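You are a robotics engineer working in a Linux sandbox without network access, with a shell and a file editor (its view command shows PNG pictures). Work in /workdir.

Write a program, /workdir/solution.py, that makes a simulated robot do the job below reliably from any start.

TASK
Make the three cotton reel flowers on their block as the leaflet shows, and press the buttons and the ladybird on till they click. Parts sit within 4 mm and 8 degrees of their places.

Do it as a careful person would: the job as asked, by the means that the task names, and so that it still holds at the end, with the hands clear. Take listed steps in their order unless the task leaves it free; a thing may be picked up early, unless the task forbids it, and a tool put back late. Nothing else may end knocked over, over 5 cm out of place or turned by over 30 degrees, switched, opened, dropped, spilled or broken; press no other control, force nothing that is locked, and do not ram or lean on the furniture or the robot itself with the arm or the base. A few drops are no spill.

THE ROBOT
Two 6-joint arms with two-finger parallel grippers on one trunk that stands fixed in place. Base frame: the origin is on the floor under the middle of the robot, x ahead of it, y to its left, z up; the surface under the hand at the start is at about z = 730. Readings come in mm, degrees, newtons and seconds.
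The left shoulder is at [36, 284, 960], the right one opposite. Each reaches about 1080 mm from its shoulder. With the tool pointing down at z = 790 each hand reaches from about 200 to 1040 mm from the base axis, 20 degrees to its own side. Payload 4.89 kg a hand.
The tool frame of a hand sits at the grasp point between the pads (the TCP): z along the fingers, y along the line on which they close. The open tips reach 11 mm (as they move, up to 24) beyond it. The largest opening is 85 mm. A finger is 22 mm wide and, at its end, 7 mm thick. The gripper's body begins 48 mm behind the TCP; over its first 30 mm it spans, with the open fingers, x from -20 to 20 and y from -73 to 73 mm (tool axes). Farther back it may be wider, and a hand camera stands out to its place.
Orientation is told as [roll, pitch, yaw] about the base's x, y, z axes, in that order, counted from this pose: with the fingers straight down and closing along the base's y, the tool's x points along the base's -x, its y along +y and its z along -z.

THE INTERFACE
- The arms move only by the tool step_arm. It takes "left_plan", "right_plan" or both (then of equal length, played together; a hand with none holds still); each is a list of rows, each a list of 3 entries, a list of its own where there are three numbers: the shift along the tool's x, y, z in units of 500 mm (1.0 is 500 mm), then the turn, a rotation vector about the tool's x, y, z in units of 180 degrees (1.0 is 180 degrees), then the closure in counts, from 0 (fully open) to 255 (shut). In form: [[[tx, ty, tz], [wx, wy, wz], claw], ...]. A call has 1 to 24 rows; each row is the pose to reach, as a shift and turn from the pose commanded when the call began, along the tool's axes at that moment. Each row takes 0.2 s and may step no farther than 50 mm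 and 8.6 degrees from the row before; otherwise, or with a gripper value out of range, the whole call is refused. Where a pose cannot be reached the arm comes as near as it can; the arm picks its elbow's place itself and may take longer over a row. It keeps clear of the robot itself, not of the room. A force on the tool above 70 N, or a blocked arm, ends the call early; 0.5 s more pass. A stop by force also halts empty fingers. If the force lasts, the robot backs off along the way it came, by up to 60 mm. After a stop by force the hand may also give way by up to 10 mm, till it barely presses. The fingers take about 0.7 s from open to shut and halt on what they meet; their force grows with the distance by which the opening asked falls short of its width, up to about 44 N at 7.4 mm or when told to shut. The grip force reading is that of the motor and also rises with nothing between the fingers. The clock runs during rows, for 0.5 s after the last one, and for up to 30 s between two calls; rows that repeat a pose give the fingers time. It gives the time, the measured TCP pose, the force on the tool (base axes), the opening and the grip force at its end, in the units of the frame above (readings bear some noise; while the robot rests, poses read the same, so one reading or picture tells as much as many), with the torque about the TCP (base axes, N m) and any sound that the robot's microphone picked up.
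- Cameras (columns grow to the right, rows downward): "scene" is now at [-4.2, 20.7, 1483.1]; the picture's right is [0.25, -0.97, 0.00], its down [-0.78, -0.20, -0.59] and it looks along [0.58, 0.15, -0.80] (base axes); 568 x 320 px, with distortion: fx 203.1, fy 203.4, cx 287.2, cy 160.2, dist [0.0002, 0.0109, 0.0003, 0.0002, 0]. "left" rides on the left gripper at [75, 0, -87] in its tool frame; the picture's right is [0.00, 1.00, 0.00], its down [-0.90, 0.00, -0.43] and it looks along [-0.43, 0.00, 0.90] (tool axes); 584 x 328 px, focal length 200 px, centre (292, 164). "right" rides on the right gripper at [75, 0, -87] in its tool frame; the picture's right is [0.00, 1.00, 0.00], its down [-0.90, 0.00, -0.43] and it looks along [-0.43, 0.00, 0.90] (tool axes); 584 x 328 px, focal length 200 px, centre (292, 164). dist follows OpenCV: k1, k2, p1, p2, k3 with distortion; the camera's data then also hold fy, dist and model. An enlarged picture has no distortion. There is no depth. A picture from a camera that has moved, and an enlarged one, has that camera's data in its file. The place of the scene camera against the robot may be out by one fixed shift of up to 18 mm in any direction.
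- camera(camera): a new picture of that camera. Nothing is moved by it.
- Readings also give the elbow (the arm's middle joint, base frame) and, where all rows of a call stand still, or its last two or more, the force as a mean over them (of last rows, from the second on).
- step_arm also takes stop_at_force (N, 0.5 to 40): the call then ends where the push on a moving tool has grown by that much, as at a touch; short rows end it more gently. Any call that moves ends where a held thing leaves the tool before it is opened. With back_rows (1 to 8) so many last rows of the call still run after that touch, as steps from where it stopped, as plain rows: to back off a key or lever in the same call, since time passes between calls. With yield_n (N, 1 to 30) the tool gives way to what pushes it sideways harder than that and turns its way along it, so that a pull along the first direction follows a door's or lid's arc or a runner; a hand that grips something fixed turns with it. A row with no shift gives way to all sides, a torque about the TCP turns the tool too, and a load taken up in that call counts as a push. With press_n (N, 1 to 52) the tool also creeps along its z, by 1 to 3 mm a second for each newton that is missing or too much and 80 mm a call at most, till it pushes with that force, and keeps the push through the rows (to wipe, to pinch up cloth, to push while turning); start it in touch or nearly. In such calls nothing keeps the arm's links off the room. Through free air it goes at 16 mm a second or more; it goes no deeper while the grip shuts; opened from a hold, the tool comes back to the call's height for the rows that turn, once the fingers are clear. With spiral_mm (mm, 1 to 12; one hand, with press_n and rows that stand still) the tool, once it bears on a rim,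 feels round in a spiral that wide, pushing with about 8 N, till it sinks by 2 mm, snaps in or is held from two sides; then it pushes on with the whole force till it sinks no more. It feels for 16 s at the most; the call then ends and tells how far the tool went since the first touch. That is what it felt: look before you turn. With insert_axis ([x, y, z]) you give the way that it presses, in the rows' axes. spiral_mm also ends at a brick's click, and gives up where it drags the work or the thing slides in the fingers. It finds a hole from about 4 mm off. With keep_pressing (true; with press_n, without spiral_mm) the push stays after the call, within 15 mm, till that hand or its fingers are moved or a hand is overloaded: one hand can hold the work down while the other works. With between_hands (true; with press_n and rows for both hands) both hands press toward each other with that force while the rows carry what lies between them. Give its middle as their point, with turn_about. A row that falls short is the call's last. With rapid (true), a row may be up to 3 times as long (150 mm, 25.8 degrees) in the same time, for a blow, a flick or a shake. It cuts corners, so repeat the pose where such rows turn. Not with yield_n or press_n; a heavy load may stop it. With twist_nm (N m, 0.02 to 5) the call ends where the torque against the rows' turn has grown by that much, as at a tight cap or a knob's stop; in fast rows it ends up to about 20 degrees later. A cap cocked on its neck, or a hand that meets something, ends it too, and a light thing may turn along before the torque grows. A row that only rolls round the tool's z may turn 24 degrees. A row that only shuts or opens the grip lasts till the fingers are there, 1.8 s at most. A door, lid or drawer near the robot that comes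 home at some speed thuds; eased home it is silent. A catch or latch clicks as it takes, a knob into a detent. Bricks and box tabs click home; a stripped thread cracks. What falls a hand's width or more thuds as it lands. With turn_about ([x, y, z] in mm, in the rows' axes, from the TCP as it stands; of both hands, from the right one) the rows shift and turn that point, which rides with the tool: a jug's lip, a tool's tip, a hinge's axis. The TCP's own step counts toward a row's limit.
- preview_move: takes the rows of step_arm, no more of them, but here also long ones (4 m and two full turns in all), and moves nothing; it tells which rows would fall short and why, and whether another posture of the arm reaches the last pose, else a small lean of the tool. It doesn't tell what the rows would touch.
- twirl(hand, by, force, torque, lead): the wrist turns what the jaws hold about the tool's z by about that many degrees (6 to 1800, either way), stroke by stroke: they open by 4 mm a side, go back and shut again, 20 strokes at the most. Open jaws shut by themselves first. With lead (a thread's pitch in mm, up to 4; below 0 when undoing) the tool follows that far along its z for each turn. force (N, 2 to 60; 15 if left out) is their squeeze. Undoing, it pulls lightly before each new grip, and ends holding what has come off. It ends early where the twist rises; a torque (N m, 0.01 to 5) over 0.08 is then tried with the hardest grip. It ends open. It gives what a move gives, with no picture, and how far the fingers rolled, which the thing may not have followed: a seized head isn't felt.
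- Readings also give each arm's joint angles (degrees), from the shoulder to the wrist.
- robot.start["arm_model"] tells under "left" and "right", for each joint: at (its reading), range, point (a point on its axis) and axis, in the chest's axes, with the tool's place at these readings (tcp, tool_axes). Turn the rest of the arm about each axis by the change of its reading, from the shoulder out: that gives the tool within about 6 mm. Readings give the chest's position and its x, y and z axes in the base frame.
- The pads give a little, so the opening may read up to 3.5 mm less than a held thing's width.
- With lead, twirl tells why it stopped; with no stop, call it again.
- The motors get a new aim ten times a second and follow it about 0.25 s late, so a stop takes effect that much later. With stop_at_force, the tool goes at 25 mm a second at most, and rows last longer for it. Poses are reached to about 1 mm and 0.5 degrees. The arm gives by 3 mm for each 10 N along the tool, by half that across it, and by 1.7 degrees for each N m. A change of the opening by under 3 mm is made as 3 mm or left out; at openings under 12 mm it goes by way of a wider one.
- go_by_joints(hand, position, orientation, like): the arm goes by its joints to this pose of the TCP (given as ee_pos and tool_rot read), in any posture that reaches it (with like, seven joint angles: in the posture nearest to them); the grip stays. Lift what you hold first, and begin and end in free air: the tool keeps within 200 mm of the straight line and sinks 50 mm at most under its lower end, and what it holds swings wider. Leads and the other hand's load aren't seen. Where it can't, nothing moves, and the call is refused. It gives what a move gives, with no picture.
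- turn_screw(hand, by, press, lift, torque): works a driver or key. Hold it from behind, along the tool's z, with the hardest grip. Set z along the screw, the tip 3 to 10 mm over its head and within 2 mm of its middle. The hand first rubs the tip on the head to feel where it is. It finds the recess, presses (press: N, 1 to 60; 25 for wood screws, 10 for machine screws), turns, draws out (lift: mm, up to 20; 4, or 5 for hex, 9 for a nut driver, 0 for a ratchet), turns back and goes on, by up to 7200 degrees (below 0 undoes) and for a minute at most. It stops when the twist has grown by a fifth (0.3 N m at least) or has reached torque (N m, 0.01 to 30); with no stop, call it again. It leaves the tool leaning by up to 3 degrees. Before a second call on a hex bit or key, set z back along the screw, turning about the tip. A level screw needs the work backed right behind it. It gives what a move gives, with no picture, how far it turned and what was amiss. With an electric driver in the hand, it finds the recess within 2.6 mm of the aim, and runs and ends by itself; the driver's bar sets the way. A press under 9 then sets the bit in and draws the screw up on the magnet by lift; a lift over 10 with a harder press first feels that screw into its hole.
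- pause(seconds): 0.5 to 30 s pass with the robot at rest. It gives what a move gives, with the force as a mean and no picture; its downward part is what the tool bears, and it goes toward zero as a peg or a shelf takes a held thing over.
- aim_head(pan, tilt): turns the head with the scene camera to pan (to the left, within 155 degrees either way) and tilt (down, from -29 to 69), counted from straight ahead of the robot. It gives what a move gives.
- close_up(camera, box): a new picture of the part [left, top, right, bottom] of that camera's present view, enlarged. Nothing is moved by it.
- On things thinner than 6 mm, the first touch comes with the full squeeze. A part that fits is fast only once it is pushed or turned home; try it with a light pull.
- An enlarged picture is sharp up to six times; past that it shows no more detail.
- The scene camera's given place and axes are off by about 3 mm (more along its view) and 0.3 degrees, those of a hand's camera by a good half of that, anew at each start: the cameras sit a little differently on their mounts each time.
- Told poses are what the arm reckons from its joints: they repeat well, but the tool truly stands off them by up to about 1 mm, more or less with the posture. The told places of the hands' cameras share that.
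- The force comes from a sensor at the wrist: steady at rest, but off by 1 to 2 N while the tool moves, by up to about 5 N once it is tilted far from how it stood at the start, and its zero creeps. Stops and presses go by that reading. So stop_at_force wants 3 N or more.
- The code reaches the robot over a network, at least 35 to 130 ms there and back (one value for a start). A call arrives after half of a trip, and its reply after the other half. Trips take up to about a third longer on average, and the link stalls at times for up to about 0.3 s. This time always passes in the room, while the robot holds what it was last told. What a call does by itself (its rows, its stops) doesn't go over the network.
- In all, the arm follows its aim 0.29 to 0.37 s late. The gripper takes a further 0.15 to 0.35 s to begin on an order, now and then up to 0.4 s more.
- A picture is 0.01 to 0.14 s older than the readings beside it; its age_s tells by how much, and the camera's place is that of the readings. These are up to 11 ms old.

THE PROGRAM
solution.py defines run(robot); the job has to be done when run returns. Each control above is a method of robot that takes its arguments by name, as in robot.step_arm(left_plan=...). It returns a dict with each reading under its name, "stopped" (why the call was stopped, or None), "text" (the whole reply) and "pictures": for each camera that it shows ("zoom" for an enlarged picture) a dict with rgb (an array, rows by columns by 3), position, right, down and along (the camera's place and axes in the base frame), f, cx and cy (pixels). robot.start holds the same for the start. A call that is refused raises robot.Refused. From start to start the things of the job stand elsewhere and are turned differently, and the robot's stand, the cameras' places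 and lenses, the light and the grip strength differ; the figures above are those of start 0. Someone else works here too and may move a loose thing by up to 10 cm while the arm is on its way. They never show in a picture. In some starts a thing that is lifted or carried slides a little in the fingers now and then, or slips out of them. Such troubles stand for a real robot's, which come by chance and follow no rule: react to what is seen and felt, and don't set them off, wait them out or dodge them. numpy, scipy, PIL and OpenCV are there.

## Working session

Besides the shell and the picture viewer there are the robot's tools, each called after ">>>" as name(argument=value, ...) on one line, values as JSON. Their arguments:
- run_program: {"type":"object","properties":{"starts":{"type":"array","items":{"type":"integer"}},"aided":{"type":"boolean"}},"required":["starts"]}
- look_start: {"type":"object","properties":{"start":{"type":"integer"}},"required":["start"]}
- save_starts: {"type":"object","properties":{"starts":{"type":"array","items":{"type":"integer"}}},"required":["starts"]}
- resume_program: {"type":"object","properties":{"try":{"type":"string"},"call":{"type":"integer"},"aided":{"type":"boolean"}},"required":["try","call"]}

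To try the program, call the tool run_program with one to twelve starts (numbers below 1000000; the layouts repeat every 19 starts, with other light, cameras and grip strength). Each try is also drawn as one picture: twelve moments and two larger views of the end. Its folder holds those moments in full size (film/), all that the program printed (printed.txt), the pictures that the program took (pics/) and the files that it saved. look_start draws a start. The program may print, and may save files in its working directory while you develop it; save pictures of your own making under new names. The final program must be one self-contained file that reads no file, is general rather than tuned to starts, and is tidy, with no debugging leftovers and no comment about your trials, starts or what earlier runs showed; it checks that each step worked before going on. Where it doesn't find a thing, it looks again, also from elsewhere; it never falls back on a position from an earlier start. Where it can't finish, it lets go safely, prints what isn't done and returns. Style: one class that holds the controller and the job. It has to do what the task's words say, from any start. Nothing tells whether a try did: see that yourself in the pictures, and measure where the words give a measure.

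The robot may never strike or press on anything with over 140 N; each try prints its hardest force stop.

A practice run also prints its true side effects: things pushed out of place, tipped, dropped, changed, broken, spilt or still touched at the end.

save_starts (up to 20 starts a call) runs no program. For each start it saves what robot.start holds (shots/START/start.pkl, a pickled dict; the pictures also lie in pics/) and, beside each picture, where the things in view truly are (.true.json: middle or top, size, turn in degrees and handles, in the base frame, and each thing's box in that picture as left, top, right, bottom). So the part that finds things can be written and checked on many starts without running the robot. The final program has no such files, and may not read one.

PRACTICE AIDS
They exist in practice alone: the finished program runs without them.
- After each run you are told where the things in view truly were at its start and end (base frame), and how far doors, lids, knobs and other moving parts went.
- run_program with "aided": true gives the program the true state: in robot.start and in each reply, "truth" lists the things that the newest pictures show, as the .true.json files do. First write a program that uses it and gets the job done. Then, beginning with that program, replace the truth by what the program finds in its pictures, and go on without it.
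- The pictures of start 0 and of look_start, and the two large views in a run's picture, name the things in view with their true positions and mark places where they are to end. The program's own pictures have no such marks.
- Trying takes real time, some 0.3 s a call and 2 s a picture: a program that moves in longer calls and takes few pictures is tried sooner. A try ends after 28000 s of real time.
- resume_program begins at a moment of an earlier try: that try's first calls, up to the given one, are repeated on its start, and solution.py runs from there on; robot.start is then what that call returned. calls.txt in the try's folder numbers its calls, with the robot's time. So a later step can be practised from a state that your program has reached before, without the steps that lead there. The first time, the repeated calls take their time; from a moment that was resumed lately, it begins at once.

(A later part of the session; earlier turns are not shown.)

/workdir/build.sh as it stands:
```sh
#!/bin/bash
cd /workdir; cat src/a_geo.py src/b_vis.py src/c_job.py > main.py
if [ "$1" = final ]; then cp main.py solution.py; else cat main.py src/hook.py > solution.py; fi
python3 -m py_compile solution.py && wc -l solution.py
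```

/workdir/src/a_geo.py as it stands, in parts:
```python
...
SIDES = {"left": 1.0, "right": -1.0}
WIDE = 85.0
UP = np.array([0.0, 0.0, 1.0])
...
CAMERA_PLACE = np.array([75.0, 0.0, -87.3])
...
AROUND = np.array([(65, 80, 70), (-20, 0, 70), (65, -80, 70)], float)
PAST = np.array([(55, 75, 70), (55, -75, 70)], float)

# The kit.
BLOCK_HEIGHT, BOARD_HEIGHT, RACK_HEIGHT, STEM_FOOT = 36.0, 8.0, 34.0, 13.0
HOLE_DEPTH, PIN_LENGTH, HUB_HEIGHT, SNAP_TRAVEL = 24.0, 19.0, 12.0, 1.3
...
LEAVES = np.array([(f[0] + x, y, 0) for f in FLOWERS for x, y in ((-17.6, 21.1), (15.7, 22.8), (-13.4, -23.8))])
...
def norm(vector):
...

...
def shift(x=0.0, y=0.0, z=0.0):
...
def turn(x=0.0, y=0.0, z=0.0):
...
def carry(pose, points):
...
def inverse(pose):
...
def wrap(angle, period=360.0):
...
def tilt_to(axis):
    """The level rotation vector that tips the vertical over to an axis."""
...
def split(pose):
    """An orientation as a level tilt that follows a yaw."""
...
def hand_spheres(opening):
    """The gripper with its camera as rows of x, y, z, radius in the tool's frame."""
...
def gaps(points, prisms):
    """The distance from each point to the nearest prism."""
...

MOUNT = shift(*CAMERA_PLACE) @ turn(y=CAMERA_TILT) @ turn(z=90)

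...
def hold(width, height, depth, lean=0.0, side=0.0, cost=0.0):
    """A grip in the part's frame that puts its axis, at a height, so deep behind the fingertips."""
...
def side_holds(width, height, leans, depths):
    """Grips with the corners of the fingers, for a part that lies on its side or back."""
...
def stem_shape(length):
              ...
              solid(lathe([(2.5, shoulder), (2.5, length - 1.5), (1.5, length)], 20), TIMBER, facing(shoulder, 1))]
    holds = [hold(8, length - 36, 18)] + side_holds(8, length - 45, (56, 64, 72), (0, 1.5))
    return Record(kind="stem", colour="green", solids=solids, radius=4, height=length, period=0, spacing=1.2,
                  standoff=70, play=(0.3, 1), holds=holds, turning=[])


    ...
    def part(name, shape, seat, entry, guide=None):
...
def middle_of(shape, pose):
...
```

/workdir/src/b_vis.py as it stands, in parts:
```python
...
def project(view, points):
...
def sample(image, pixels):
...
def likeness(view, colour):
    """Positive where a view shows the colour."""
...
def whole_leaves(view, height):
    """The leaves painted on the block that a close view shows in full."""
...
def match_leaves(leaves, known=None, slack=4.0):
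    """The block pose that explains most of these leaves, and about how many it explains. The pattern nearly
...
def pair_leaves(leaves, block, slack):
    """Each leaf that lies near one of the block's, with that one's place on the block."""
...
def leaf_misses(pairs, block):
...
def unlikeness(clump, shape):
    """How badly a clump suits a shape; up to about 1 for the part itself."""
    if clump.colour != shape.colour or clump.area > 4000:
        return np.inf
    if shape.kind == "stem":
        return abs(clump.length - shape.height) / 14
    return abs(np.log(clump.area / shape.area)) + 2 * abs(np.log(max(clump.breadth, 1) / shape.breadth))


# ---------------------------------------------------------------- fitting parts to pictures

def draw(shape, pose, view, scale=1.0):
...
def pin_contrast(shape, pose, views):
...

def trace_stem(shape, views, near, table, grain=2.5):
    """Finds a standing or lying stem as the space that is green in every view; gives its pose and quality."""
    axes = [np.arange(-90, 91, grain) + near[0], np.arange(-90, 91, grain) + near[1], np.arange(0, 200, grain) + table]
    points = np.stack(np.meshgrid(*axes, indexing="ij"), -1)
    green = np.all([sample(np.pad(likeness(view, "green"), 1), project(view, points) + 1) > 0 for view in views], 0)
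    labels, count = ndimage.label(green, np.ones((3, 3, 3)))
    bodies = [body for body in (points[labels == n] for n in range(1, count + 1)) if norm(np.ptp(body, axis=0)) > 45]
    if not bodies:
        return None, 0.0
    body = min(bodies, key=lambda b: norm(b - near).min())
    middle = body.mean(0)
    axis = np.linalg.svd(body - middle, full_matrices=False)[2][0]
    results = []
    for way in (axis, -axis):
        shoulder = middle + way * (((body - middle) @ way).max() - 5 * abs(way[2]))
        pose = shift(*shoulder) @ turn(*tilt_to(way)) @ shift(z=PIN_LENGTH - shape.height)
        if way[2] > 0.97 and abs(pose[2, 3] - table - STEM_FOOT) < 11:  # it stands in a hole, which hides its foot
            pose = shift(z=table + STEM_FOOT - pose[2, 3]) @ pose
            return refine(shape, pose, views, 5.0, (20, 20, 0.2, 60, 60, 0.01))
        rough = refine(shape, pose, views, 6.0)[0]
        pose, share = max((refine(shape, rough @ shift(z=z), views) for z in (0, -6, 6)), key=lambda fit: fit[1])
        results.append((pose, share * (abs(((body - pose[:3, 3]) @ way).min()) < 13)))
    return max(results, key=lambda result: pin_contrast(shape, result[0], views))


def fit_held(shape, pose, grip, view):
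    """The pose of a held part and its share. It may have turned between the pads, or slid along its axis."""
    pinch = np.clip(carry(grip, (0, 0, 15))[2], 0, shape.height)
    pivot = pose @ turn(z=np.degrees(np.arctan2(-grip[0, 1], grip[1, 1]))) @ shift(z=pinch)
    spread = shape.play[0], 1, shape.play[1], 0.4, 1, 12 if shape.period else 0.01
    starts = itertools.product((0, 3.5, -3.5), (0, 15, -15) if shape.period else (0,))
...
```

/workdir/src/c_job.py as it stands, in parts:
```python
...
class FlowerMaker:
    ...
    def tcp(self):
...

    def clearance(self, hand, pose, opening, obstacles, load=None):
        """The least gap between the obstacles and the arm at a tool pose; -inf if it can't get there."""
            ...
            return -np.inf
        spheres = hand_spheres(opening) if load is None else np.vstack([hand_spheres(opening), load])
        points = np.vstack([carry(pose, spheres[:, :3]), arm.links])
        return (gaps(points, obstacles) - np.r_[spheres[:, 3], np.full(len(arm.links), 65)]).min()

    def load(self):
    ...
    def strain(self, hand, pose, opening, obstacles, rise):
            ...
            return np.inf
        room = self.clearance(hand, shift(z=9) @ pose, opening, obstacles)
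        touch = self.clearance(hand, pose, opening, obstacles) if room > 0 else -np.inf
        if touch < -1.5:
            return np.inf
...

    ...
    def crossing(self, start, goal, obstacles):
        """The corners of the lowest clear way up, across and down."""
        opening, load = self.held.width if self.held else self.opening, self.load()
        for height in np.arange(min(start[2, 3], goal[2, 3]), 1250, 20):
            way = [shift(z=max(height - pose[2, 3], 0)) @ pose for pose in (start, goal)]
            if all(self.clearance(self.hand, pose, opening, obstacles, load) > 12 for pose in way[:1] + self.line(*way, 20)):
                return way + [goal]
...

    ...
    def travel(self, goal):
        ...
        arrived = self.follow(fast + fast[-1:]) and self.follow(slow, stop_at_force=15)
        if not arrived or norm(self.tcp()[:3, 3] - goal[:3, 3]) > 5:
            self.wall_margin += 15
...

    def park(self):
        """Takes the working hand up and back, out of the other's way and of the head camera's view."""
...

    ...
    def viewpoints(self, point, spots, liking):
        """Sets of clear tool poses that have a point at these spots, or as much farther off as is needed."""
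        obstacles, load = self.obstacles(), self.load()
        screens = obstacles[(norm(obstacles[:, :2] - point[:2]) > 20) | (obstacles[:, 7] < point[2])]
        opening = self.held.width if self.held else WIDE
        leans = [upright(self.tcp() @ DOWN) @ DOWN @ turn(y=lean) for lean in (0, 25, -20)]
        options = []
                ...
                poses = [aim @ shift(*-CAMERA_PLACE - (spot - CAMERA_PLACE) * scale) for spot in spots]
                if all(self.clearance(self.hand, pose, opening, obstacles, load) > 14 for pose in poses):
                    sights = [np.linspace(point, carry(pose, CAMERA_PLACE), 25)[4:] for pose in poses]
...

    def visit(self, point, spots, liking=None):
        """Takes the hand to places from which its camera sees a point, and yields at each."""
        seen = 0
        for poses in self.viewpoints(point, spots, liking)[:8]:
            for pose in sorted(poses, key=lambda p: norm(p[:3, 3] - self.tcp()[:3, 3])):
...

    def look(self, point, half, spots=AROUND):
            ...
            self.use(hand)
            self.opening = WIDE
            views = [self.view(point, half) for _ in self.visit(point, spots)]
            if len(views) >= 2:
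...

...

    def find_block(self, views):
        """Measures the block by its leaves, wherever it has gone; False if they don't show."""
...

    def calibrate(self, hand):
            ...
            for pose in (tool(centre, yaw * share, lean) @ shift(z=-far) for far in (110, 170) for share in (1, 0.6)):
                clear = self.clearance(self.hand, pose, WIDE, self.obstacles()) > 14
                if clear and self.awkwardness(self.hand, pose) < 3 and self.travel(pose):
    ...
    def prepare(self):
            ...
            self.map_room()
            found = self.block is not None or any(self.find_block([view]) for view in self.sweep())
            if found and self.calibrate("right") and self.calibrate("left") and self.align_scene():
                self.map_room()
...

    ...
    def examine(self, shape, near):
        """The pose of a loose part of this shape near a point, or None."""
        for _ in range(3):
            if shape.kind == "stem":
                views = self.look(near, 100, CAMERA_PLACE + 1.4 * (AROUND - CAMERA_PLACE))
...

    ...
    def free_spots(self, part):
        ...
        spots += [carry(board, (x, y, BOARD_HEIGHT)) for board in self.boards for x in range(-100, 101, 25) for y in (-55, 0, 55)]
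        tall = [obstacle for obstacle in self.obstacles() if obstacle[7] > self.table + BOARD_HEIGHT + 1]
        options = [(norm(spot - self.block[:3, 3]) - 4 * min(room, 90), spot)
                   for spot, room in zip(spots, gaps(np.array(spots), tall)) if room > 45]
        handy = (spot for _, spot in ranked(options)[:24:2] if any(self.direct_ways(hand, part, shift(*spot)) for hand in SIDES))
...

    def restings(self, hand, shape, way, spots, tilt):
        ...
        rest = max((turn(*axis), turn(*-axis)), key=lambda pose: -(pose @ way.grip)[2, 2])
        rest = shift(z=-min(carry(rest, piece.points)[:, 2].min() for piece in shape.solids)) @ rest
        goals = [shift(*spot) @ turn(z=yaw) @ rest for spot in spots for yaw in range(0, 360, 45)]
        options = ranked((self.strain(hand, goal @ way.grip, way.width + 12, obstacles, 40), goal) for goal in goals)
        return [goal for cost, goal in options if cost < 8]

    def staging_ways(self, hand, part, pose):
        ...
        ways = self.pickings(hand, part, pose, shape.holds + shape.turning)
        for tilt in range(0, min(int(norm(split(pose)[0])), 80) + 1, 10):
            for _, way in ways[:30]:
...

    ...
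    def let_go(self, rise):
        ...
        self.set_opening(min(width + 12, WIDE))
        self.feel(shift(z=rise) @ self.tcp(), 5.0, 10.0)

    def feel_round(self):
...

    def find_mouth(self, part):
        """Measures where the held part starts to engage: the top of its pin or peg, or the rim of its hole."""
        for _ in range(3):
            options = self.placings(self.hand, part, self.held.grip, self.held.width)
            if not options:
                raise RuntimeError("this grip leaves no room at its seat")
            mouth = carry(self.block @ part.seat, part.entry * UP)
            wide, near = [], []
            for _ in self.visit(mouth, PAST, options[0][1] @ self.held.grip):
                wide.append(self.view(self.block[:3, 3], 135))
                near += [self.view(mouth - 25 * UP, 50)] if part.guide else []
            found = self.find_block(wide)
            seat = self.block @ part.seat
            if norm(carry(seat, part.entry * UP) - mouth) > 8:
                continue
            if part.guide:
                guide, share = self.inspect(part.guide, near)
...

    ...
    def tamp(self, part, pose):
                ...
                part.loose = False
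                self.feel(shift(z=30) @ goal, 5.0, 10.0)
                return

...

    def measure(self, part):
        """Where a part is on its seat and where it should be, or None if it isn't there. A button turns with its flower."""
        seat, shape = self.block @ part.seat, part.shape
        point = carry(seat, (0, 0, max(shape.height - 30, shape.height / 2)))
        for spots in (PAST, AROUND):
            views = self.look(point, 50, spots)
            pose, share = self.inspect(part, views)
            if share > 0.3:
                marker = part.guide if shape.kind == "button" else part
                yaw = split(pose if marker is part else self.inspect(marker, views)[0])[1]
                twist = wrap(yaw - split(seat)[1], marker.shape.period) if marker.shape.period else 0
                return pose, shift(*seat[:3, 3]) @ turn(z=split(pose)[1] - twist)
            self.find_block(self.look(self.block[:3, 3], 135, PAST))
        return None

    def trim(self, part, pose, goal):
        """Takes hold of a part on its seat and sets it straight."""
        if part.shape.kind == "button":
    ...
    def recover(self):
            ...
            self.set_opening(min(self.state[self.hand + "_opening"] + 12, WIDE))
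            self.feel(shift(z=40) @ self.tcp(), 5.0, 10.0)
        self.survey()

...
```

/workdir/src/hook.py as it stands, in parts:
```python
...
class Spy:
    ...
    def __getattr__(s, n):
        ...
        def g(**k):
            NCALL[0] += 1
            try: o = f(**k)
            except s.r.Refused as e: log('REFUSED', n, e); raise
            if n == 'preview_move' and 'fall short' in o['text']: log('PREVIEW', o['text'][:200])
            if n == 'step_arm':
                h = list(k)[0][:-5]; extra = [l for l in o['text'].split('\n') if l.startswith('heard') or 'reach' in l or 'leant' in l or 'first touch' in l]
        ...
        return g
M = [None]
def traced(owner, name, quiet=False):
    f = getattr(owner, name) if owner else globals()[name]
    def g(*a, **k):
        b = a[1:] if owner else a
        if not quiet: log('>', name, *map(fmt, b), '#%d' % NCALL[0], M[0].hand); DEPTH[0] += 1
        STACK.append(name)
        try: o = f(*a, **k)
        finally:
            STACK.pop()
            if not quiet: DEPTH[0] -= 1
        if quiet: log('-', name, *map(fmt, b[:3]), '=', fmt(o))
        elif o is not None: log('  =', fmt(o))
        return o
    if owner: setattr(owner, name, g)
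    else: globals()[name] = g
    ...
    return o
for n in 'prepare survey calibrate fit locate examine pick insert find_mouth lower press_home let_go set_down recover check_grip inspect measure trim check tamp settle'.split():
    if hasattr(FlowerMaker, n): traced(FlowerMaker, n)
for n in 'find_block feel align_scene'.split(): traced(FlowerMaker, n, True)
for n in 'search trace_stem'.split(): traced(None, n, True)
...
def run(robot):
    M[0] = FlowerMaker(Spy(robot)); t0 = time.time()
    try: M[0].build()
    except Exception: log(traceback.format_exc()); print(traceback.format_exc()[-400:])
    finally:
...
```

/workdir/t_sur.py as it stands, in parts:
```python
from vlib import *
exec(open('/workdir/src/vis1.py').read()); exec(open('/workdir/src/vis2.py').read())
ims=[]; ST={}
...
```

```bash
cd /workdir && for f in runs/*/log.txt; do awk -v f=$f '/^> (fit|check|prepare|recover)/{s=$0} /MOVED/{print f, "|", substr(s,1,44), "|", $0}' $f; done | sed 's/  */ /g; s/runs.//; s/.log.txt//' | grep -v "> check\|recover" | cut -c1-150 | awk '{k=$1; sub(/^[0-9]*_/,"",k); key=k $(NF-6) $(NF-5); if(!(key in S)){S[key]=1; print}}' | head -60
```

```text
013_start0 | > fit short stem #90 right | !! MOVED wooden ladybird [499. 196. 798.] [500. 196. 774.] 0
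013_start0 | > fit short stem #90 right | !! MOVED orange cotton reel [521. 444. 758.] [434. 410. 758.] 0
013_start0 | > fit long stem #130 left | !! MOVED short green stem [387. 142. 842.] [387. 142. 799.] 0
013_start0 | > fit medium stem #166 left | !! MOVED long green stem [452. 192. 869.] [452. 192. 826.] 0
013_start0 | > fit pink reel #198 left | !! MOVED medium green stem [518. 241. 854.] [518. 241. 813.] 0
013_start0 | > fit purple reel #505 left | !! MOVED pink cotton reel [387. 144. 894.] [386. 142. 786.] 0
013_start0 | > fit pink flower #580 left | !! MOVED short green stem [386. 143. 799.] [280. 266. 744.] 92
013_start0 | > fit pink flower #580 left | !! MOVED pink cotton reel [386. 142. 786.] [308. 286. 745.] 90
017_start0 | > fit pink reel #236 left | !! MOVED purple cotton reel [362. 501. 758.] [382. 445. 758.] 0
017_start4 | > fit ladybird #136 right | !! MOVED flower block [404. 124. 751.] [388. 211. 784.] 27
017_start4 | > fit ladybird #136 right | !! MOVED flower block [388. 211. 784.] [498. 111. 783.] 25
017_start4 | > fit ladybird #177 right | !! MOVED flower block [492. 107. 751.] [494. 210. 784.] 28
017_start4 | > fit ladybird #215 right | !! MOVED flower leaflet [686. 100. 863.] [693. 99. 863.] 0
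017_start4 | > fit ladybird #260 right | !! MOVED flower leaflet [693. 99. 863.] [703. 99. 863.] 0
017_start4 | > fit ladybird #441 right | !! MOVED stem board [439. 381. 747.] [424. 388. 747.] 0
020_start8 | > fit ladybird #58 left | !! MOVED flower block [496. 138. 751.] [546. 181. 751.] 0
024_start12 | > fit orange reel #416 left | !! MOVED orange cotton reel [369. 649. 754.] [353. 697. 750.] 0
024_start2 | > fit purple reel #335 left | !! MOVED purple cotton reel [561. 526. 750.] [495. 231. 750.] 0
024_start5 | > fit pink reel #316 left | !! MOVED pink cotton reel [312. 420. 758.] [301. 228. 750.] 0
024_start7 | > fit ladybird #92 right | !! MOVED flower block [512. 250. 751.] [502. 205. 751.] 0
024_start7 | > fit ladybird #92 right | !! MOVED wooden ladybird [463. 125. 738.] [435. 118. 737.] 0
024_start8 | > fit orange flower #549 right | !! MOVED orange tin flower [545. -57. 744.] [ 488. -102. 744.] 0
```

```bash
cd /workdir && cp -r src src_v3 && cat > ed.py <<'E'
import re
class F:
    def __init__(s,p): s.p='/workdir/src/'+p; s.t=open(s.p).read()
    def rep(s,a,b):
        assert s.t.count(a)==1,(s.t.count(a),a); s.t=s.t.replace(a,b)
    def method(s,name,new,ind='    '):
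        m=re.search(r'^%sdef %s\(.*?(?=^%sdef |^%s# ---|^\S|\Z)'%(ind,name,ind,ind),s.t,re.S|re.M) if ind else re.search(r'^def %s\(.*?(?=^def |^# ---|^class |^[A-Z]|\Z)'%name,s.t,re.S|re.M)
        assert m,name
        tail=re.search(r'\n*\Z',m[0])[0]
        s.t=s.t[:m.start()]+(new.strip('\n')+tail if new else '')+s.t[m.end():]
    def func(s,name,new): s.method(name,new,'')
    def save(s): open(s.p,'w').write(s.t)
A,B,C,H=F('a_geo.py'),F('b_vis.py'),F('c_job.py'),F('hook.py')
def save():
    for f in (A,B,C,H): f.save()
E
python3 - <<'E'
from ed import *
A.rep('''PAST = np.array([(55, 75, 70), (55, -75, 70)], float)
''','''PAST = np.array([(35, 78, 70), (35, -78, 70)], float)
ASIDE = np.array([(95, 55, 70), (20, 85, 70)], float)
OVERHEAD = np.array([(20, 0, 70)], float)
''')
A.rep('''MOUNT = shift(''','''ANY_OPENING = np.unique(np.vstack([hand_spheres(opening) for opening in (0, WIDE / 2, WIDE)]), axis=0)
MOUNT = shift(''')
A.rep('''    holds = [hold(8, length - 36, 18)] + side_holds(8, length - 45, (56, 64, 72), (0, 1.5))
''','''    holds = [hold(8, length - 36, 18)] + [
        hold(8, height, depth, lean, side, 3 + 6 / (1 + depth) + abs(side) / 5 + (length - height) / 25)
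        for height in np.arange(length - 35, 55, -20) for lean in (56, 64, 72) for depth in (0, 1.5) for side in (0, -5, 5)]
    turning = [hold(8, height, 1.5, lean, cost=abs(height - length / 2) / 15 + abs(lean - 90) / 10)
               for height in np.arange(2, shoulder, 12) for lean in (70, 90, 110)]
''')
A.rep("holds=holds, turning=[])","holds=holds, turning=turning)")

B.rep('''        return abs(clump.length - shape.height) / 14
''','''        return 0.3 if clump.foot is None else np.tanh(abs(clump.length - shape.height) / 50)
''')
B.rep('''    """How badly a clump suits a shape; up to about 1 for the part itself."""''','''    """How badly a clump suits a shape; up to about 1 for the part itself. A lying stem may be partly hidden."""''')
B.func('trace_stem','''
def trace_stem(shape, views, near, table, grain=2.5):
    """Finds a standing or lying stem from the space that is green in every view; gives its pose and quality."""
    def greenness(points):
        return np.mean([sample(np.pad(likeness(view, "green"), 1), project(view, points) + 1) > 0 for view in views], 0)

    axes = [np.arange(-90, 91, grain) + near[0], np.arange(-90, 91, grain) + near[1], np.arange(0, 200, grain) + table]
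    grid = np.stack(np.meshgrid(*axes, indexing="ij"), -1)
    labels, count = ndimage.label(greenness(grid) == 1, np.ones((3, 3, 3)))
    bodies = [body for body in (grid[labels == n] for n in range(1, count + 1)) if norm(np.ptp(body, axis=0)) > 35]
    shaft, results = int(shape.height - PIN_LENGTH), [(None, 0.0)]
    for body in sorted(bodies, key=lambda b: norm(b - near).min())[:3]:
        middle = body.mean(0)
        axis = np.linalg.svd(body - middle, full_matrices=False)[2][0]
        axis *= np.copysign(1, axis[2])
        if axis[2] > 0.97:  # a stem that stands is told by its height, since a hole may hide its foot
            foot = middle + axis * (((body - middle) @ axis).max() - 5 - shaft)
            if -5 < foot[2] - table < STEM_FOOT + 11:
                pose = shift(*foot[:2], table + STEM_FOOT * (foot[2] > table + 4)) @ turn(*tilt_to(axis))
                results.append(refine(shape, pose, views, 5.0, (20, 20, 0.2, 60, 60, 0.01)))
            continue
        line = middle + np.outer(np.arange(-shaft, shaft), axis)
        match = np.correlate(greenness(line), np.pad(np.ones(shaft), 12, constant_values=-1), "same") / shaft
        if match.max() > 0.55:
            senses = [shift(*line[match.argmax()]) @ turn(*tilt_to(way)) @ shift(z=-shaft / 2) for way in (axis, -axis)]
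            senses = [refine(shape, pose, views, 6.0)[0] for pose in senses]
            rough = max(senses, key=lambda pose: pin_contrast(shape, pose, views))
            results += [refine(shape, rough @ shift(z=z), views) for z in (0, -6, 6)]
    return max(results, key=lambda result: result[1])
''')

C.method('clearance','''
    def clearance(self, hand, pose, spheres, obstacles):
        """The least gap between the obstacles and the arm with these spheres at a tool pose; -inf if it can't get there."""
        arm = self.arm(hand, pose)
        if arm is None or abs(arm.roll) > 174:
            return -np.inf
        points = np.vstack([carry(pose, spheres[:, :3]), arm.links])
        return (gaps(points, obstacles) - np.r_[spheres[:, 3], np.full(len(arm.links), 65)]).min()
''')
C.method('load','''
    def bulk(self):
        """The working hand as spheres in the tool's frame: with the part that it holds, or else at any opening."""
        if self.held is None:
            return ANY_OPENING
        shape = self.held.part.shape
        count = int(shape.height / shape.radius / 2) + 1
        centres = carry(inverse(self.held.grip), np.outer((np.arange(count) + 0.5) * shape.height / count, UP))
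        return np.r_[hand_spheres(self.held.width), np.c_[centres, np.full(count, np.hypot(shape.radius, shape.height / count / 2))]]
''')
C.rep('''        room = self.clearance(hand, shift(z=9) @ pose, opening, obstacles)
        touch = self.clearance(hand, pose, opening, obstacles) if room > 0 else -np.inf
''','''        spheres = hand_spheres(opening)
        room = self.clearance(hand, shift(z=9) @ pose, spheres, obstacles)
        touch = self.clearance(hand, pose, spheres, obstacles) if room > 0 else -np.inf
''')
C.rep('''        opening, load = self.held.width if self.held else self.opening, self.load()
        for height''','''        bulk = self.bulk()
        for height''')
C.rep("self.clearance(self.hand, pose, opening, obstacles, load) > 12","self.clearance(self.hand, pose, bulk, obstacles) > 12")
C.rep("norm(self.tcp()[:3, 3] - goal[:3, 3]) > 5:","norm(self.tcp()[:3, 3] - goal[:3, 3]) > 15:")
C.rep('''    def park(self):''','''    def back_out(self, least):
        """Feels its way straight up, by so much or as much more as leaves the fingers room to open and shut."""
        start, obstacles = self.tcp(), self.obstacles()
        rises = (z for z in np.arange(least, 250, 5) if self.clearance(self.hand, shift(z=z) @ start, ANY_OPENING, obstacles) > 8)
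        self.feel(shift(z=next(rises, least)) @ start, 5.0, 10.0)

    def park(self):''')
C.rep('''        obstacles, load = self.obstacles(), self.load()
''','''        obstacles, bulk = self.obstacles(), self.bulk()
''')
C.rep('''        opening = self.held.width if self.held else WIDE
''','')
C.rep("self.clearance(self.hand, pose, opening, obstacles, load) > 14","self.clearance(self.hand, pose, bulk, obstacles) > 14")
C.rep("self.clearance(self.hand, pose, WIDE, self.obstacles()) > 14","self.clearance(self.hand, pose, ANY_OPENING, self.obstacles()) > 14")
C.rep('''        seen = 0
        for poses in self.viewpoints''','''        seen, self.opening = 0, self.opening if self.held else WIDE
        for poses in self.viewpoints''')
C.method('look','''
    def look(self, point, spots, shots, liking=None):
        """For each of the shots (a middle and a half width), views from several places round a point; None if there
        are no such places. It looks with the hand that holds a part, or else with whichever can get there."""
        hands = sorted(SIDES, key=lambda name: (130 - point[1]) * SIDES[name] - 300 * (name == self.hand))
        for hand in [self.hand] if self.held else hands:
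            self.use(hand)
            views = [[self.view(*shot) for shot in shots] for _ in self.visit(point, spots, liking)]
            if len(views) >= 2:
                return list(zip(*views))
        return None
''')
C.method('survey','''
    def spot_block(self, view):
        """Notes roughly where a distant view shows the block, if that is not where it was."""
        block, count = match_leaves(self.distant_leaves(view), self.block)
        if count > 5.5 and (self.block is None or norm(carry(block, LEAVES) - carry(self.block, LEAVES)).max() > 8):
            self.block = block

    def survey(self, view=None):
        """Notes where the block and the loose things are now."""
        view = view or self.overview()
        self.spot_block(view)
        self.things = self.loose_things(view)
''')
C.method('find_block','''
    def find_block(self, views, slack=5.0):
        """Measures the block by its leaves in close views; False if they don't show within so far of their places."""
        leaves = [leaf for view in views for leaf in whole_leaves(view, self.table + BLOCK_HEIGHT)]
        pairs = pair_leaves(leaves, self.block, slack)
        if len(pairs) < max(3, 0.7 * len(leaves)):
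            return False

        def moved(by):
            return self.block @ shift(*by[:2]) @ turn(z=by[2])

        block = moved(least_squares(lambda by: np.r_[leaf_misses(pairs, moved(by)), 0.05 * by], np.zeros(3),
                                    loss="soft_l1", f_scale=0.3).x)
        if np.median(abs(leaf_misses(pairs, block))) > 0.8:
            return False
        self.block = block
        return True

    def track_block(self, views):
        """Measures the block in close views, after a look from higher up if it isn't where it was."""
        if self.find_block(views):
            return True
        for _ in self.visit(self.block[:3, 3] + 130 * UP, OVERHEAD):
            self.spot_block(self.view())
        return self.find_block(views, 12.0)

    def view_seat(self, part, height, liking=None):
        """Yields close views of what reaches so high over a part's seat, each time from elsewhere, and tracks the block."""
        for spots in (PAST, ASIDE, ASIDE * (1, -1, 1), PAST):
            top = carry(self.block @ part.seat, height * UP)
            views = self.look(top, spots, [(top - 25 * UP, 50), (self.block[:3, 3], 135)], liking)
            if views and (self.track_block(views[1]) or part.guide) and norm(carry(self.block @ part.seat, height * UP) - top) < 10:
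                yield views[0]
''')
C.rep('''            self.opening = WIDE
            for _ in self.visit(point + 130 * UP, AROUND[:1] * (0.3, 0, 1)):''','''            for _ in self.visit(point + 130 * UP, OVERHEAD):''')
C.rep('''            found = self.block is not None or any(self.find_block([view]) for view in self.sweep())
            if found and''','''            for view in self.sweep() if self.block is None else ():
                self.spot_block(view)
                if self.block is not None:
                    break
            if self.block is not None and''')
C.rep('''            if shape.kind == "stem":
                views = self.look(near, 100, CAMERA_PLACE + 1.4 * (AROUND - CAMERA_PLACE))
                pose, quality = trace_stem(shape, views, near, self.table)
            else:
                views = self.look(near, shape.radius + 26)
                pose, quality = search(shape, views, near)
''','''            found = self.look(near, CAMERA_PLACE + far * (AROUND - CAMERA_PLACE), [(near, half)])
            if found is None:
                return None
            views = found[0]
            pose, quality = trace_stem(shape, views, near, self.table) if shape.kind == "stem" else search(shape, views, near)
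''')
C.rep('''near a point, or None."""
''','''near a point, or None."""
        far, half = (1.4, 100) if shape.kind == "stem" else (1.0, shape.radius + 26)
''')
C.rep('''        rest = shift(z=-min(carry(rest, piece.points)[:, 2].min() for piece in shape.solids)) @ rest
        goals = [shift(*spot) @ turn(z=yaw) @ rest for spot in spots for yaw in range(0, 360, 45)]
''','''        rest = shift(*-middle_of(shape, rest)[:2], -min(carry(rest, piece.points)[:, 2].min() for piece in shape.solids)) @ rest
        goals = [shift(*spot) @ turn(z=yaw) @ rest for spot in spots for yaw in range(0, 360, 45)]
        spine = np.outer(np.linspace(0, shape.height, 12), UP)
        goals = [goal for goal in goals if gaps(carry(goal, spine), self.tall(obstacles)).min() > 28]
''')
C.rep('''        tall = [obstacle for obstacle in self.obstacles() if obstacle[7] > self.table + BOARD_HEIGHT + 1]
''','')
C.rep("gaps(np.array(spots), tall))","gaps(np.array(spots), self.tall(self.obstacles())))")
C.rep('''    def clearance(self''','''    def tall(self, obstacles):
        """The obstacles that nothing can be laid on."""
        return obstacles[obstacles[:, 7] > self.table + BOARD_HEIGHT + 1]

    def clearance(self''')
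C.rep("        for tilt in range(0, min(int(norm(split(pose)[0])), 80) + 1, 10):","        for tilt in [90] if shape.kind == \"stem\" else range(0, min(int(norm(split(pose)[0])), 80) + 1, 10):")
C.rep("        self.feel(shift(z=rise) @ self.tcp(), 5.0, 10.0)\n","        self.back_out(rise)\n")
C.rep("            self.feel(shift(z=40) @ self.tcp(), 5.0, 10.0)\n","            self.back_out(40)\n")
C.rep("                self.feel(shift(z=30) @ goal, 5.0, 10.0)\n","                self.back_out(25)\n")
C.method('find_mouth','''
    def find_mouth(self, part):
        """Measures where the held part starts to engage: the top of its pin or peg, or the rim of its hole."""
        options = self.placings(self.hand, part, self.held.grip, self.held.width)
        if not options:
            raise RuntimeError("this grip leaves no room at its seat")
        for views in self.view_seat(part, part.entry, options[0][1] @ self.held.grip):
            if not part.guide:
                return carry(self.block @ part.seat, part.entry * UP)
            guide, share = self.inspect(part.guide, views)
            if share > 0.3:
                return carry(guide, carry(inverse(part.guide.seat) @ part.seat, part.entry * UP))
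        if part.guide:
            part.guide.done = False
        raise RuntimeError("its seat was not found")
''')
C.method('measure','''
    def measure(self, part):
        """Where a part is on its seat and where it should be, or None if it isn't there. A button turns with its flower."""
        shape, looks = part.shape, 0
        for looks, views in enumerate(self.view_seat(part, shape.height), 1):
            seat, (pose, share) = self.block @ part.seat, self.inspect(part, views)
            if share > 0.3:
                marker = part.guide if shape.kind == "button" else part
                yaw = split(pose if marker is part else self.inspect(marker, views)[0])[1]
                twist = wrap(yaw - split(seat)[1], marker.shape.period) if marker.shape.period else 0
                return pose, shift(*seat[:3, 3]) @ turn(z=split(pose)[1] - twist)
            if looks == 2:
                break
        if not looks:
            raise RuntimeError("its seat could not be seen")
        return None
''')
H.rep("tamp settle'","tamp settle track_block'")
H.rep("'find_block feel align_scene'","'find_block feel align_scene'")
save()
E
./build.sh; cat t_ex.py; cat t_plan.py | head -50
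```

```text
1680 solution.py
# offline: re-run examine fits on stored views
import sys; kinds=sys.argv[1].split(','); runs=sys.argv[2:]; sys.argv=sys.argv[:1]
exec(open('/workdir/dv.py').read())
import re
for run in runs:
    L=open(f'/workdir/runs/{run}/log.txt').read().split('\n'); M=meta(run); name=None; seen=set()
    for l in L:
        m=re.match(r'> fit (.*) #',l)
        if m: name=m[1]
        m=re.match(r' *> examine (\w+) \[(.*)\] #(\d+)',l)
        if not m or m[1] not in kinds: continue
        ns=[x['n'] for x in M if x['call']>int(m[3]) and x['stack'][-1]=='examine'][:3]
        if len(ns)<3 or ns[-1]-ns[0]>2: continue
        shape=PARTS[name].shape; views=[V(run,n) for n in ns]; near=np.array(m[2].split(),float)
        key=(name,tuple((near//25).astype(int)))
        if key in seen: continue
        seen.add(key)
        pose,q=trace_stem(shape,views,near,730.3) if m[1]=='stem' else search(shape,views,near)
        T=[t for v in views for t in v.m['truth'] if shape.kind in t['name']]
        if pose is None or not T: print(run,name,ns,pose is not None,q); continue
        c=middle_of(shape,pose); t=min(T,key=lambda t:norm(c-t['centre']))
        ex=''
        if m[1]=='button': ex='hole %.2f'%hole_below(shape,pose,views)
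        if m[1]=='stem' and pose[2,2]<.9: ex='pin %.2f other %.2f'%(pin_contrast(shape,pose,views),pin_contrast(shape,pose@shift(z=shape.height-19)@turn(y=180),views))
        print(run[4:],name[:12],'q %.2f'%q,(c-t['centre']).round(1),'tilt %.1f/%d'%(norm(split(pose)[0]),t['tilt']),ex,flush=True)
import re,pickle,time,sys
exec(open('/workdir/main.py').read())
np.set_printoptions(suppress=True,precision=1,linewidth=200)
L={}; s=None
for l in open('/workdir/all_truth.txt'):
    if l.startswith('==='): s=int(l.split()[-1]); L[s]=[]; continue
    m=re.match(r'\s+(.*?) \[(.*?)\] \[(.*?)\] (\S+) (\d+) \[(.*?)\]',l)
    if m: L[s].append(dict(name=m[1],c=np.array(eval(m[2])),yaw=float(m[4]),tilt=int(m[5]),top=eval(m[6])[1]))
start=pickle.load(open('shots/0/start.pkl','rb'))
rng=np.random.default_rng(int(sys.argv[1]) if len(sys.argv)>1 else 0)
for s,T in [(s,L[s]) for s in (eval(sys.argv[2]) if len(sys.argv)>2 else range(19))]:
    M=FlowerMaker(Record(start=start)); M.doubt=0; t0=time.time()
    g=lambda n:[t for t in T if n in t['name']]
    c=g('long')[0]['c']+[45,-338,0]; M.leaflet=shift(c[0],c[1],730); M.boards=[M.leaflet@shift(-140,k*280) for k in(1,-1)]
    b=g('block')[0]; M.block=shift(*b['c'][:2],766)@turn(z=b['yaw'])
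    M.rack=[prism(shift(*t['c']),764,4,15,32) for t in g('stem') if 'board' not in t['name']]
    items=[t for t in T if not any(k in t['name'] for k in('board','block','leaflet'))]
    for t in items:
        n=t['name']; t['thing']=Record(prism=prism(shift(*t['c']),*( (t['top']+8,10) if 'stem' in n else (782,24) if 'reel' in n else (758,31) if 'tin' in n else (758,17))))
    shirt=Record(prism=prism(M.leaflet@shift(74,505),800,4,100,100)); out=[]
    for p in M.parts:
        k=p.shape.kind; cand=[t for t in items if k in t['name'] and (k in('ladybird','button') or p.name.split()[0] in t['name'])]
        if not cand: out.append('?'); p.placed=True; continue
        t=cand[0]; M.things=[x['thing'] for x in items]+[shirt]
        h=min(SIDES,key=lambda n:(130-t['c'][1])*SIDES[n]); M.hand=h; nv=len(M.viewpoints(t['c'],AROUND,None))
        items=[x for x in items if x is not t]; M.things=[x['thing'] for x in items]+[shirt]
        # tilt away from the nearest board edge
        bd=min(M.boards,key=lambda B:norm(B[:3,3]-t['c'])); q=carry(inverse(bd),t['c']); a=(0 if q[0]>0 else 180) if abs(abs(q[0])-140)<abs(abs(q[1])-100) else (90 if q[1]>0 else -90)
        if t['tilt']>60: a=rng.uniform(0,360)
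        P=shift(*t['c'])@turn(z=a)@turn(y=t['tilt'])@turn(z=t['yaw']-a)@shift(z=-p.shape.height/2)
        r={hh:M.direct_ways(hh,p,P) for hh in SIDES}; best=min([(v[0][0],hh,v[0][1]) for hh,v in r.items() if v],key=lambda x:x[0],default=None)
        txt='%s%.0f'%(best[1][0],best[0]) if best else 'NONE:'+p.name+str([len(list(itertools.islice(M.staging_ways(hh,p,P),2))) for hh in SIDES])
        if best:
            M.hand=best[1]; w=best[2]; M.held=Record(part=p,grip=w.grip,width=w.width)
            pl=M.placings(M.hand,p,w.grip,w.width)[0][1]
            if not M.viewpoints(carry(M.block@p.seat,p.entry*UP),PAST,pl@w.grip): txt+='NOPAST'
            M.held=None
        out.append(txt+('' if nv else 'NOLOOK')); p.placed=True
    print(s,' '.join(out),'%.0fs'%(time.time()-t0),flush=True)
```

```bash
cd /workdir && timeout 570 python3 t_ex.py stem 024_start7 024_start13 024_start2 024_start5 024_start11 024_start16 2>&1 | tail -45
```

```text
start7 short stem q 0.70 [ 0.5 -0.1 -0.7] tilt 0.1/0 
start7 long stem q 0.78 [-0.6  0.1 -0.2] tilt 0.2/0 
start7 long stem q 0.78 [-0.7 -0.2  0. ] tilt 90.2/90 pin 0.82 other 0.03
024_start7 long stem [113, 114, 115] False 0.0
start7 long stem q 0.81 [-0.6 -0.3 -0.4] tilt 90.4/90 pin 0.94 other 0.02
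start7 long stem q 0.67 [-0.2 -0.5 -0.7] tilt 90.2/90 pin 0.82 other 0.02
start13 short stem q 0.54 [-0.   0.3 -0.7] tilt 0.4/0 
start13 long stem q 0.65 [-0.  -0.3 -0.2] tilt 0.3/0 
start13 medium stem q 0.60 [ 0.9 -0.4 -0.2] tilt 0.2/0 
start13 medium stem q 0.74 [ 1.  -0.1 -0.3] tilt 89.6/90 pin 1.18 other 0.02
start13 medium stem q 0.84 [ 0.1 -0.5  0.5] tilt 75.8/76 pin 1.06 other 0.28
start13 medium stem q 0.86 [0.5 0.1 0.8] tilt 76.0/76 pin 1.10 other 0.20
start13 medium stem q 0.82 [ 0.  -0.6  0.7] tilt 75.8/76 pin 1.20 other 0.06
start2 short stem q 0.76 [-0.4  0.6 -0.7] tilt 0.2/0 
start2 long stem q 0.81 [-0.3  0.5 -0.2] tilt 0.2/0 
start2 medium stem q 0.74 [-0.1  0.6 -0.2] tilt 0.1/0 
start5 short stem q 0.72 [-0.1 -0.1 -0.7] tilt 0.2/0 
start5 long stem q 0.75 [ 0.3  0.  -0.2] tilt 0.2/0 
start5 medium stem q 0.76 [-0.2  0.1 -0.2] tilt 0.1/0 
start11 short stem q 0.68 [-0.   0.4 -0.7] tilt 0.3/0 
start11 long stem q 0.74 [ 0.3  0.4 -0.2] tilt 0.3/0 
start11 medium stem q 0.73 [ 0.4  0.6 -0.2] tilt 0.1/0 
start16 short stem q 0.69 [-0.5 -0.  -0.7] tilt 0.1/0 
start16 long stem q 0.75 [-0.4  0.1 -0.2] tilt 0.2/0 
start16 medium stem q 0.56 [ -0.3   0.3 -13.2] tilt 0.2/0 
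```

```bash
cd /workdir && python3 - <<'E'
from ed import *
B.rep("table + STEM_FOOT * (foot[2] > table + 4))","table + STEM_FOOT)")
save()
E
./build.sh; cp main.py /tmp/main_keep.py; sed -i 's/^            if -5 < foot\[2\] - table < STEM_FOOT + 11:/            print("   foot %.1f"%(foot[2]-table-13),end=" ")\n&/' main.py; timeout 570 python3 t_ex.py stem 024_start2 024_start3 024_start4 024_start8 024_start9 024_start10 024_start12 024_start16 2>&1 | cut -c1-110; cp /tmp/main_keep.py main.py
```

```text
1680 solution.py
   foot -5.5    foot 24.6 start2 short stem q 0.76 [-0.4  0.6 -0.7] tilt 0.2/0 
   foot -5.5    foot -33.0 start2 long stem q 0.81 [-0.3  0.5 -0.2] tilt 0.2/0 
   foot -5.0 start2 medium stem q 0.74 [-0.1  0.6 -0.2] tilt 0.1/0 
   foot -5.4    foot 19.5 start3 short stem q 0.69 [-0.5  0.5 -0.7] tilt 0.1/0 
   foot -8.0    foot -35.5 start3 long stem q 0.74 [-0.1  0.4 -0.2] tilt 0.1/0 
   foot -5.0 start3 medium stem q 0.72 [-0.3  0.4 -0.2] tilt 0.1/0 
   foot -8.0    foot 22.1 start4 short stem q 0.64 [-0.4 -0.5 -0.7] tilt 0.1/0 
   foot -8.0    foot -35.5 start4 long stem q 0.70 [-0.3 -0.3 -0.2] tilt 0.2/0 
   foot -7.5 start4 medium stem q 0.67 [-0.1 -0.2 -0.2] tilt 0.1/0 
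   foot -8.0    foot 22.0 start8 short stem q 0.66 [ 0.5 -0.1 -0.7] tilt 0.1/0 
   foot -5.5    foot -33.0 start8 long stem q 0.77 [-0.5 -0.3 -0.2] tilt 0.1/0 
   foot -5.0 start8 medium stem q 0.75 [-0.5 -0.4 -0.2] tilt 0.1/0 
   foot -5.5    foot 19.5 start9 short stem q 0.62 [-0.4  0.2 -0.7] tilt 0.2/0 
   foot -3.0    foot -35.5 start9 long stem q 0.80 [-0.1 -0.1 -0.2] tilt 0.1/0 
   foot -5.0 start9 medium stem q 0.76 [-0.2  0.1 -0.2] tilt 0.1/0 
   foot -8.0    foot 19.5 start10 short stem q 0.58 [-0.   0.5 -0.7] tilt 0.2/0 
   foot -8.0    foot -33.0 start10 long stem q 0.72 [ 0.5  0.5 -0.2] tilt 0.0/0 
   foot -7.5 start10 medium stem q 0.70 [ 0.3  0.6 -0.2] tilt 0.1/0 
   foot -8.0    foot 22.0 start12 short stem q 0.41 [ 0.4 -0.8 -0.7] tilt 0.6/0 
   foot -8.0    foot -33.0 start12 long stem q 0.51 [-0.5 -0.7 -0.2] tilt 0.5/0 
   foot -2.5 start12 medium stem q 0.50 [-0.2 -0.7 -0.2] tilt 0.7/0 
   foot -8.0    foot 19.5 start16 short stem q 0.69 [-0.5 -0.  -0.7] tilt 0.1/0 
   foot -5.5    foot -33.0 start16 long stem q 0.75 [-0.4  0.1 -0.2] tilt 0.2/0 
   foot -10.0 start16 medium stem q 0.71 [-0.3  0.3 -0.2] tilt 0.2/0 
```

```bash
cd /workdir && python3 - <<'E'
from ed import *
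B.rep("max() - 5 - shaft)","max() - shaft)")
B.rep("if -5 < foot[2] - table < STEM_FOOT + 11:","if abs(foot[2] - table - STEM_FOOT) < 14:")
H.rep('''            NCALL[0] += 1
            try: o = f(**k)
''','''            NCALL[0] += 1
            try:
                o = sabotage(s, k) if n == 'step_arm' else None
                o = o or f(**k)
''')
H.rep('''M = [None]
''','''M = [None]
SAB = dict(kinds=(), only=None, times=1); DROPS = {}; RNG = [None]
def sabotage(s, k):
    m = M[0]; h = m.held
    if not h or h.part.shape.kind not in SAB['kinds'] or 'find_mouth' not in STACK or DROPS.get(h.part.name, 0) >= SAB['times']: return None
    if RNG[0] is None: RNG[0] = np.random.default_rng(int(abs(sum(s.start['left_ee_pos'])) * 10) + SAB.get('seed', 0))
    key = m.hand + '_plan'; rows = k[key]
    if len(rows) < 4 or RNG[0].random() > 0.6: return None
    DROPS[h.part.name] = DROPS.get(h.part.name, 0) + 1
    at = int(RNG[0].integers(0, max(len(rows) - 3, 1))); claw = max(round(255 * (1 - (h.width + 10) / 85)), 0)
    plan = [[a, b, claw if i >= at else c] for i, (a, b, c) in enumerate(rows[:at + 4])]
    s.r.step_arm(**{key: plan}); o = s.r.step_arm(**{key: [[[0, 0, 0], [0, 0, 0], 255]] * 4}); NCALL[0] += 1
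    log('!! SABOTAGE', h.part.name, 'row', at, 'of', len(rows), o[m.hand + '_ee_pos'])
    return dict(o, stopped='sabotage')
''')
H.rep('''    M[0] = FlowerMaker(Spy(robot)); t0 = time.time()
''','''    M[0] = FlowerMaker(Spy(robot)); t0 = time.time()
    if SAB['only']: M[0].parts = [p for p in M[0].parts if p.shape.kind in SAB['only']]
''')
H.rep("'prepare survey calibrate","'prepare survey calibrate back_out")
save()
E
sed -i 's/ calibrate back_out/ calibrate/' src/hook.py
cat > build.sh <<'E'
#!/bin/bash
cd /workdir; cat src/a_geo.py src/b_vis.py src/c_job.py > main.py
if [ "$1" = final ]; then cp main.py solution.py; else cat main.py src/hook.py > solution.py; [ -n "$1" ] && echo "SAB.update($1)" >> solution.py; fi
python3 -m py_compile solution.py && wc -l solution.py
E
./build.sh "kinds=('stem',), only=('stem',)"; timeout 500 python3 t_plan.py 0 "range(0,4)"
```

```text
1697 solution.py
0 l0 l0 l0 l0 l1 l0 l0 l0 l0 r0 r0 l3 r0 7s
1 r8 l0 l0 l0 l6 l4 l0 r1 r1 r0 r0 r0 r0 7s
2 r5 l0 l0 l0 l0 NONE:purple reel[2, 0] l0 r1 l0 l0 l0 r0 r0 9s
3 r8 l0 l0 l0 l11 l2 l0 r1 l0 l0 r0 r0 l0 7s
```

```bash
cd /workdir && tail -2 solution.py && python3 -m py_compile solution.py && grep -n "def back_out\|def view_seat\|def track_block\|def sabotage\|STEM_FOOT) < 14" solution.py && ls runs | tail -3
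```

```text
        pickle.dump(META, open('meta.pkl', 'wb')); log('END calls', NCALL[0], 'pics', len(META), 'clock', M[0].state['clock'], 'real %.0f' % (time.time() - t0))
SAB.update(kinds=('stem',), only=('stem',))
691:            if abs(foot[2] - table - STEM_FOOT) < 14:
931:    def back_out(self, least):
1085:    def track_block(self, views):
1093:    def view_seat(self, part, height, liking=None):
1617:def sabotage(s, k):
024_start7
024_start8
024_start9
```

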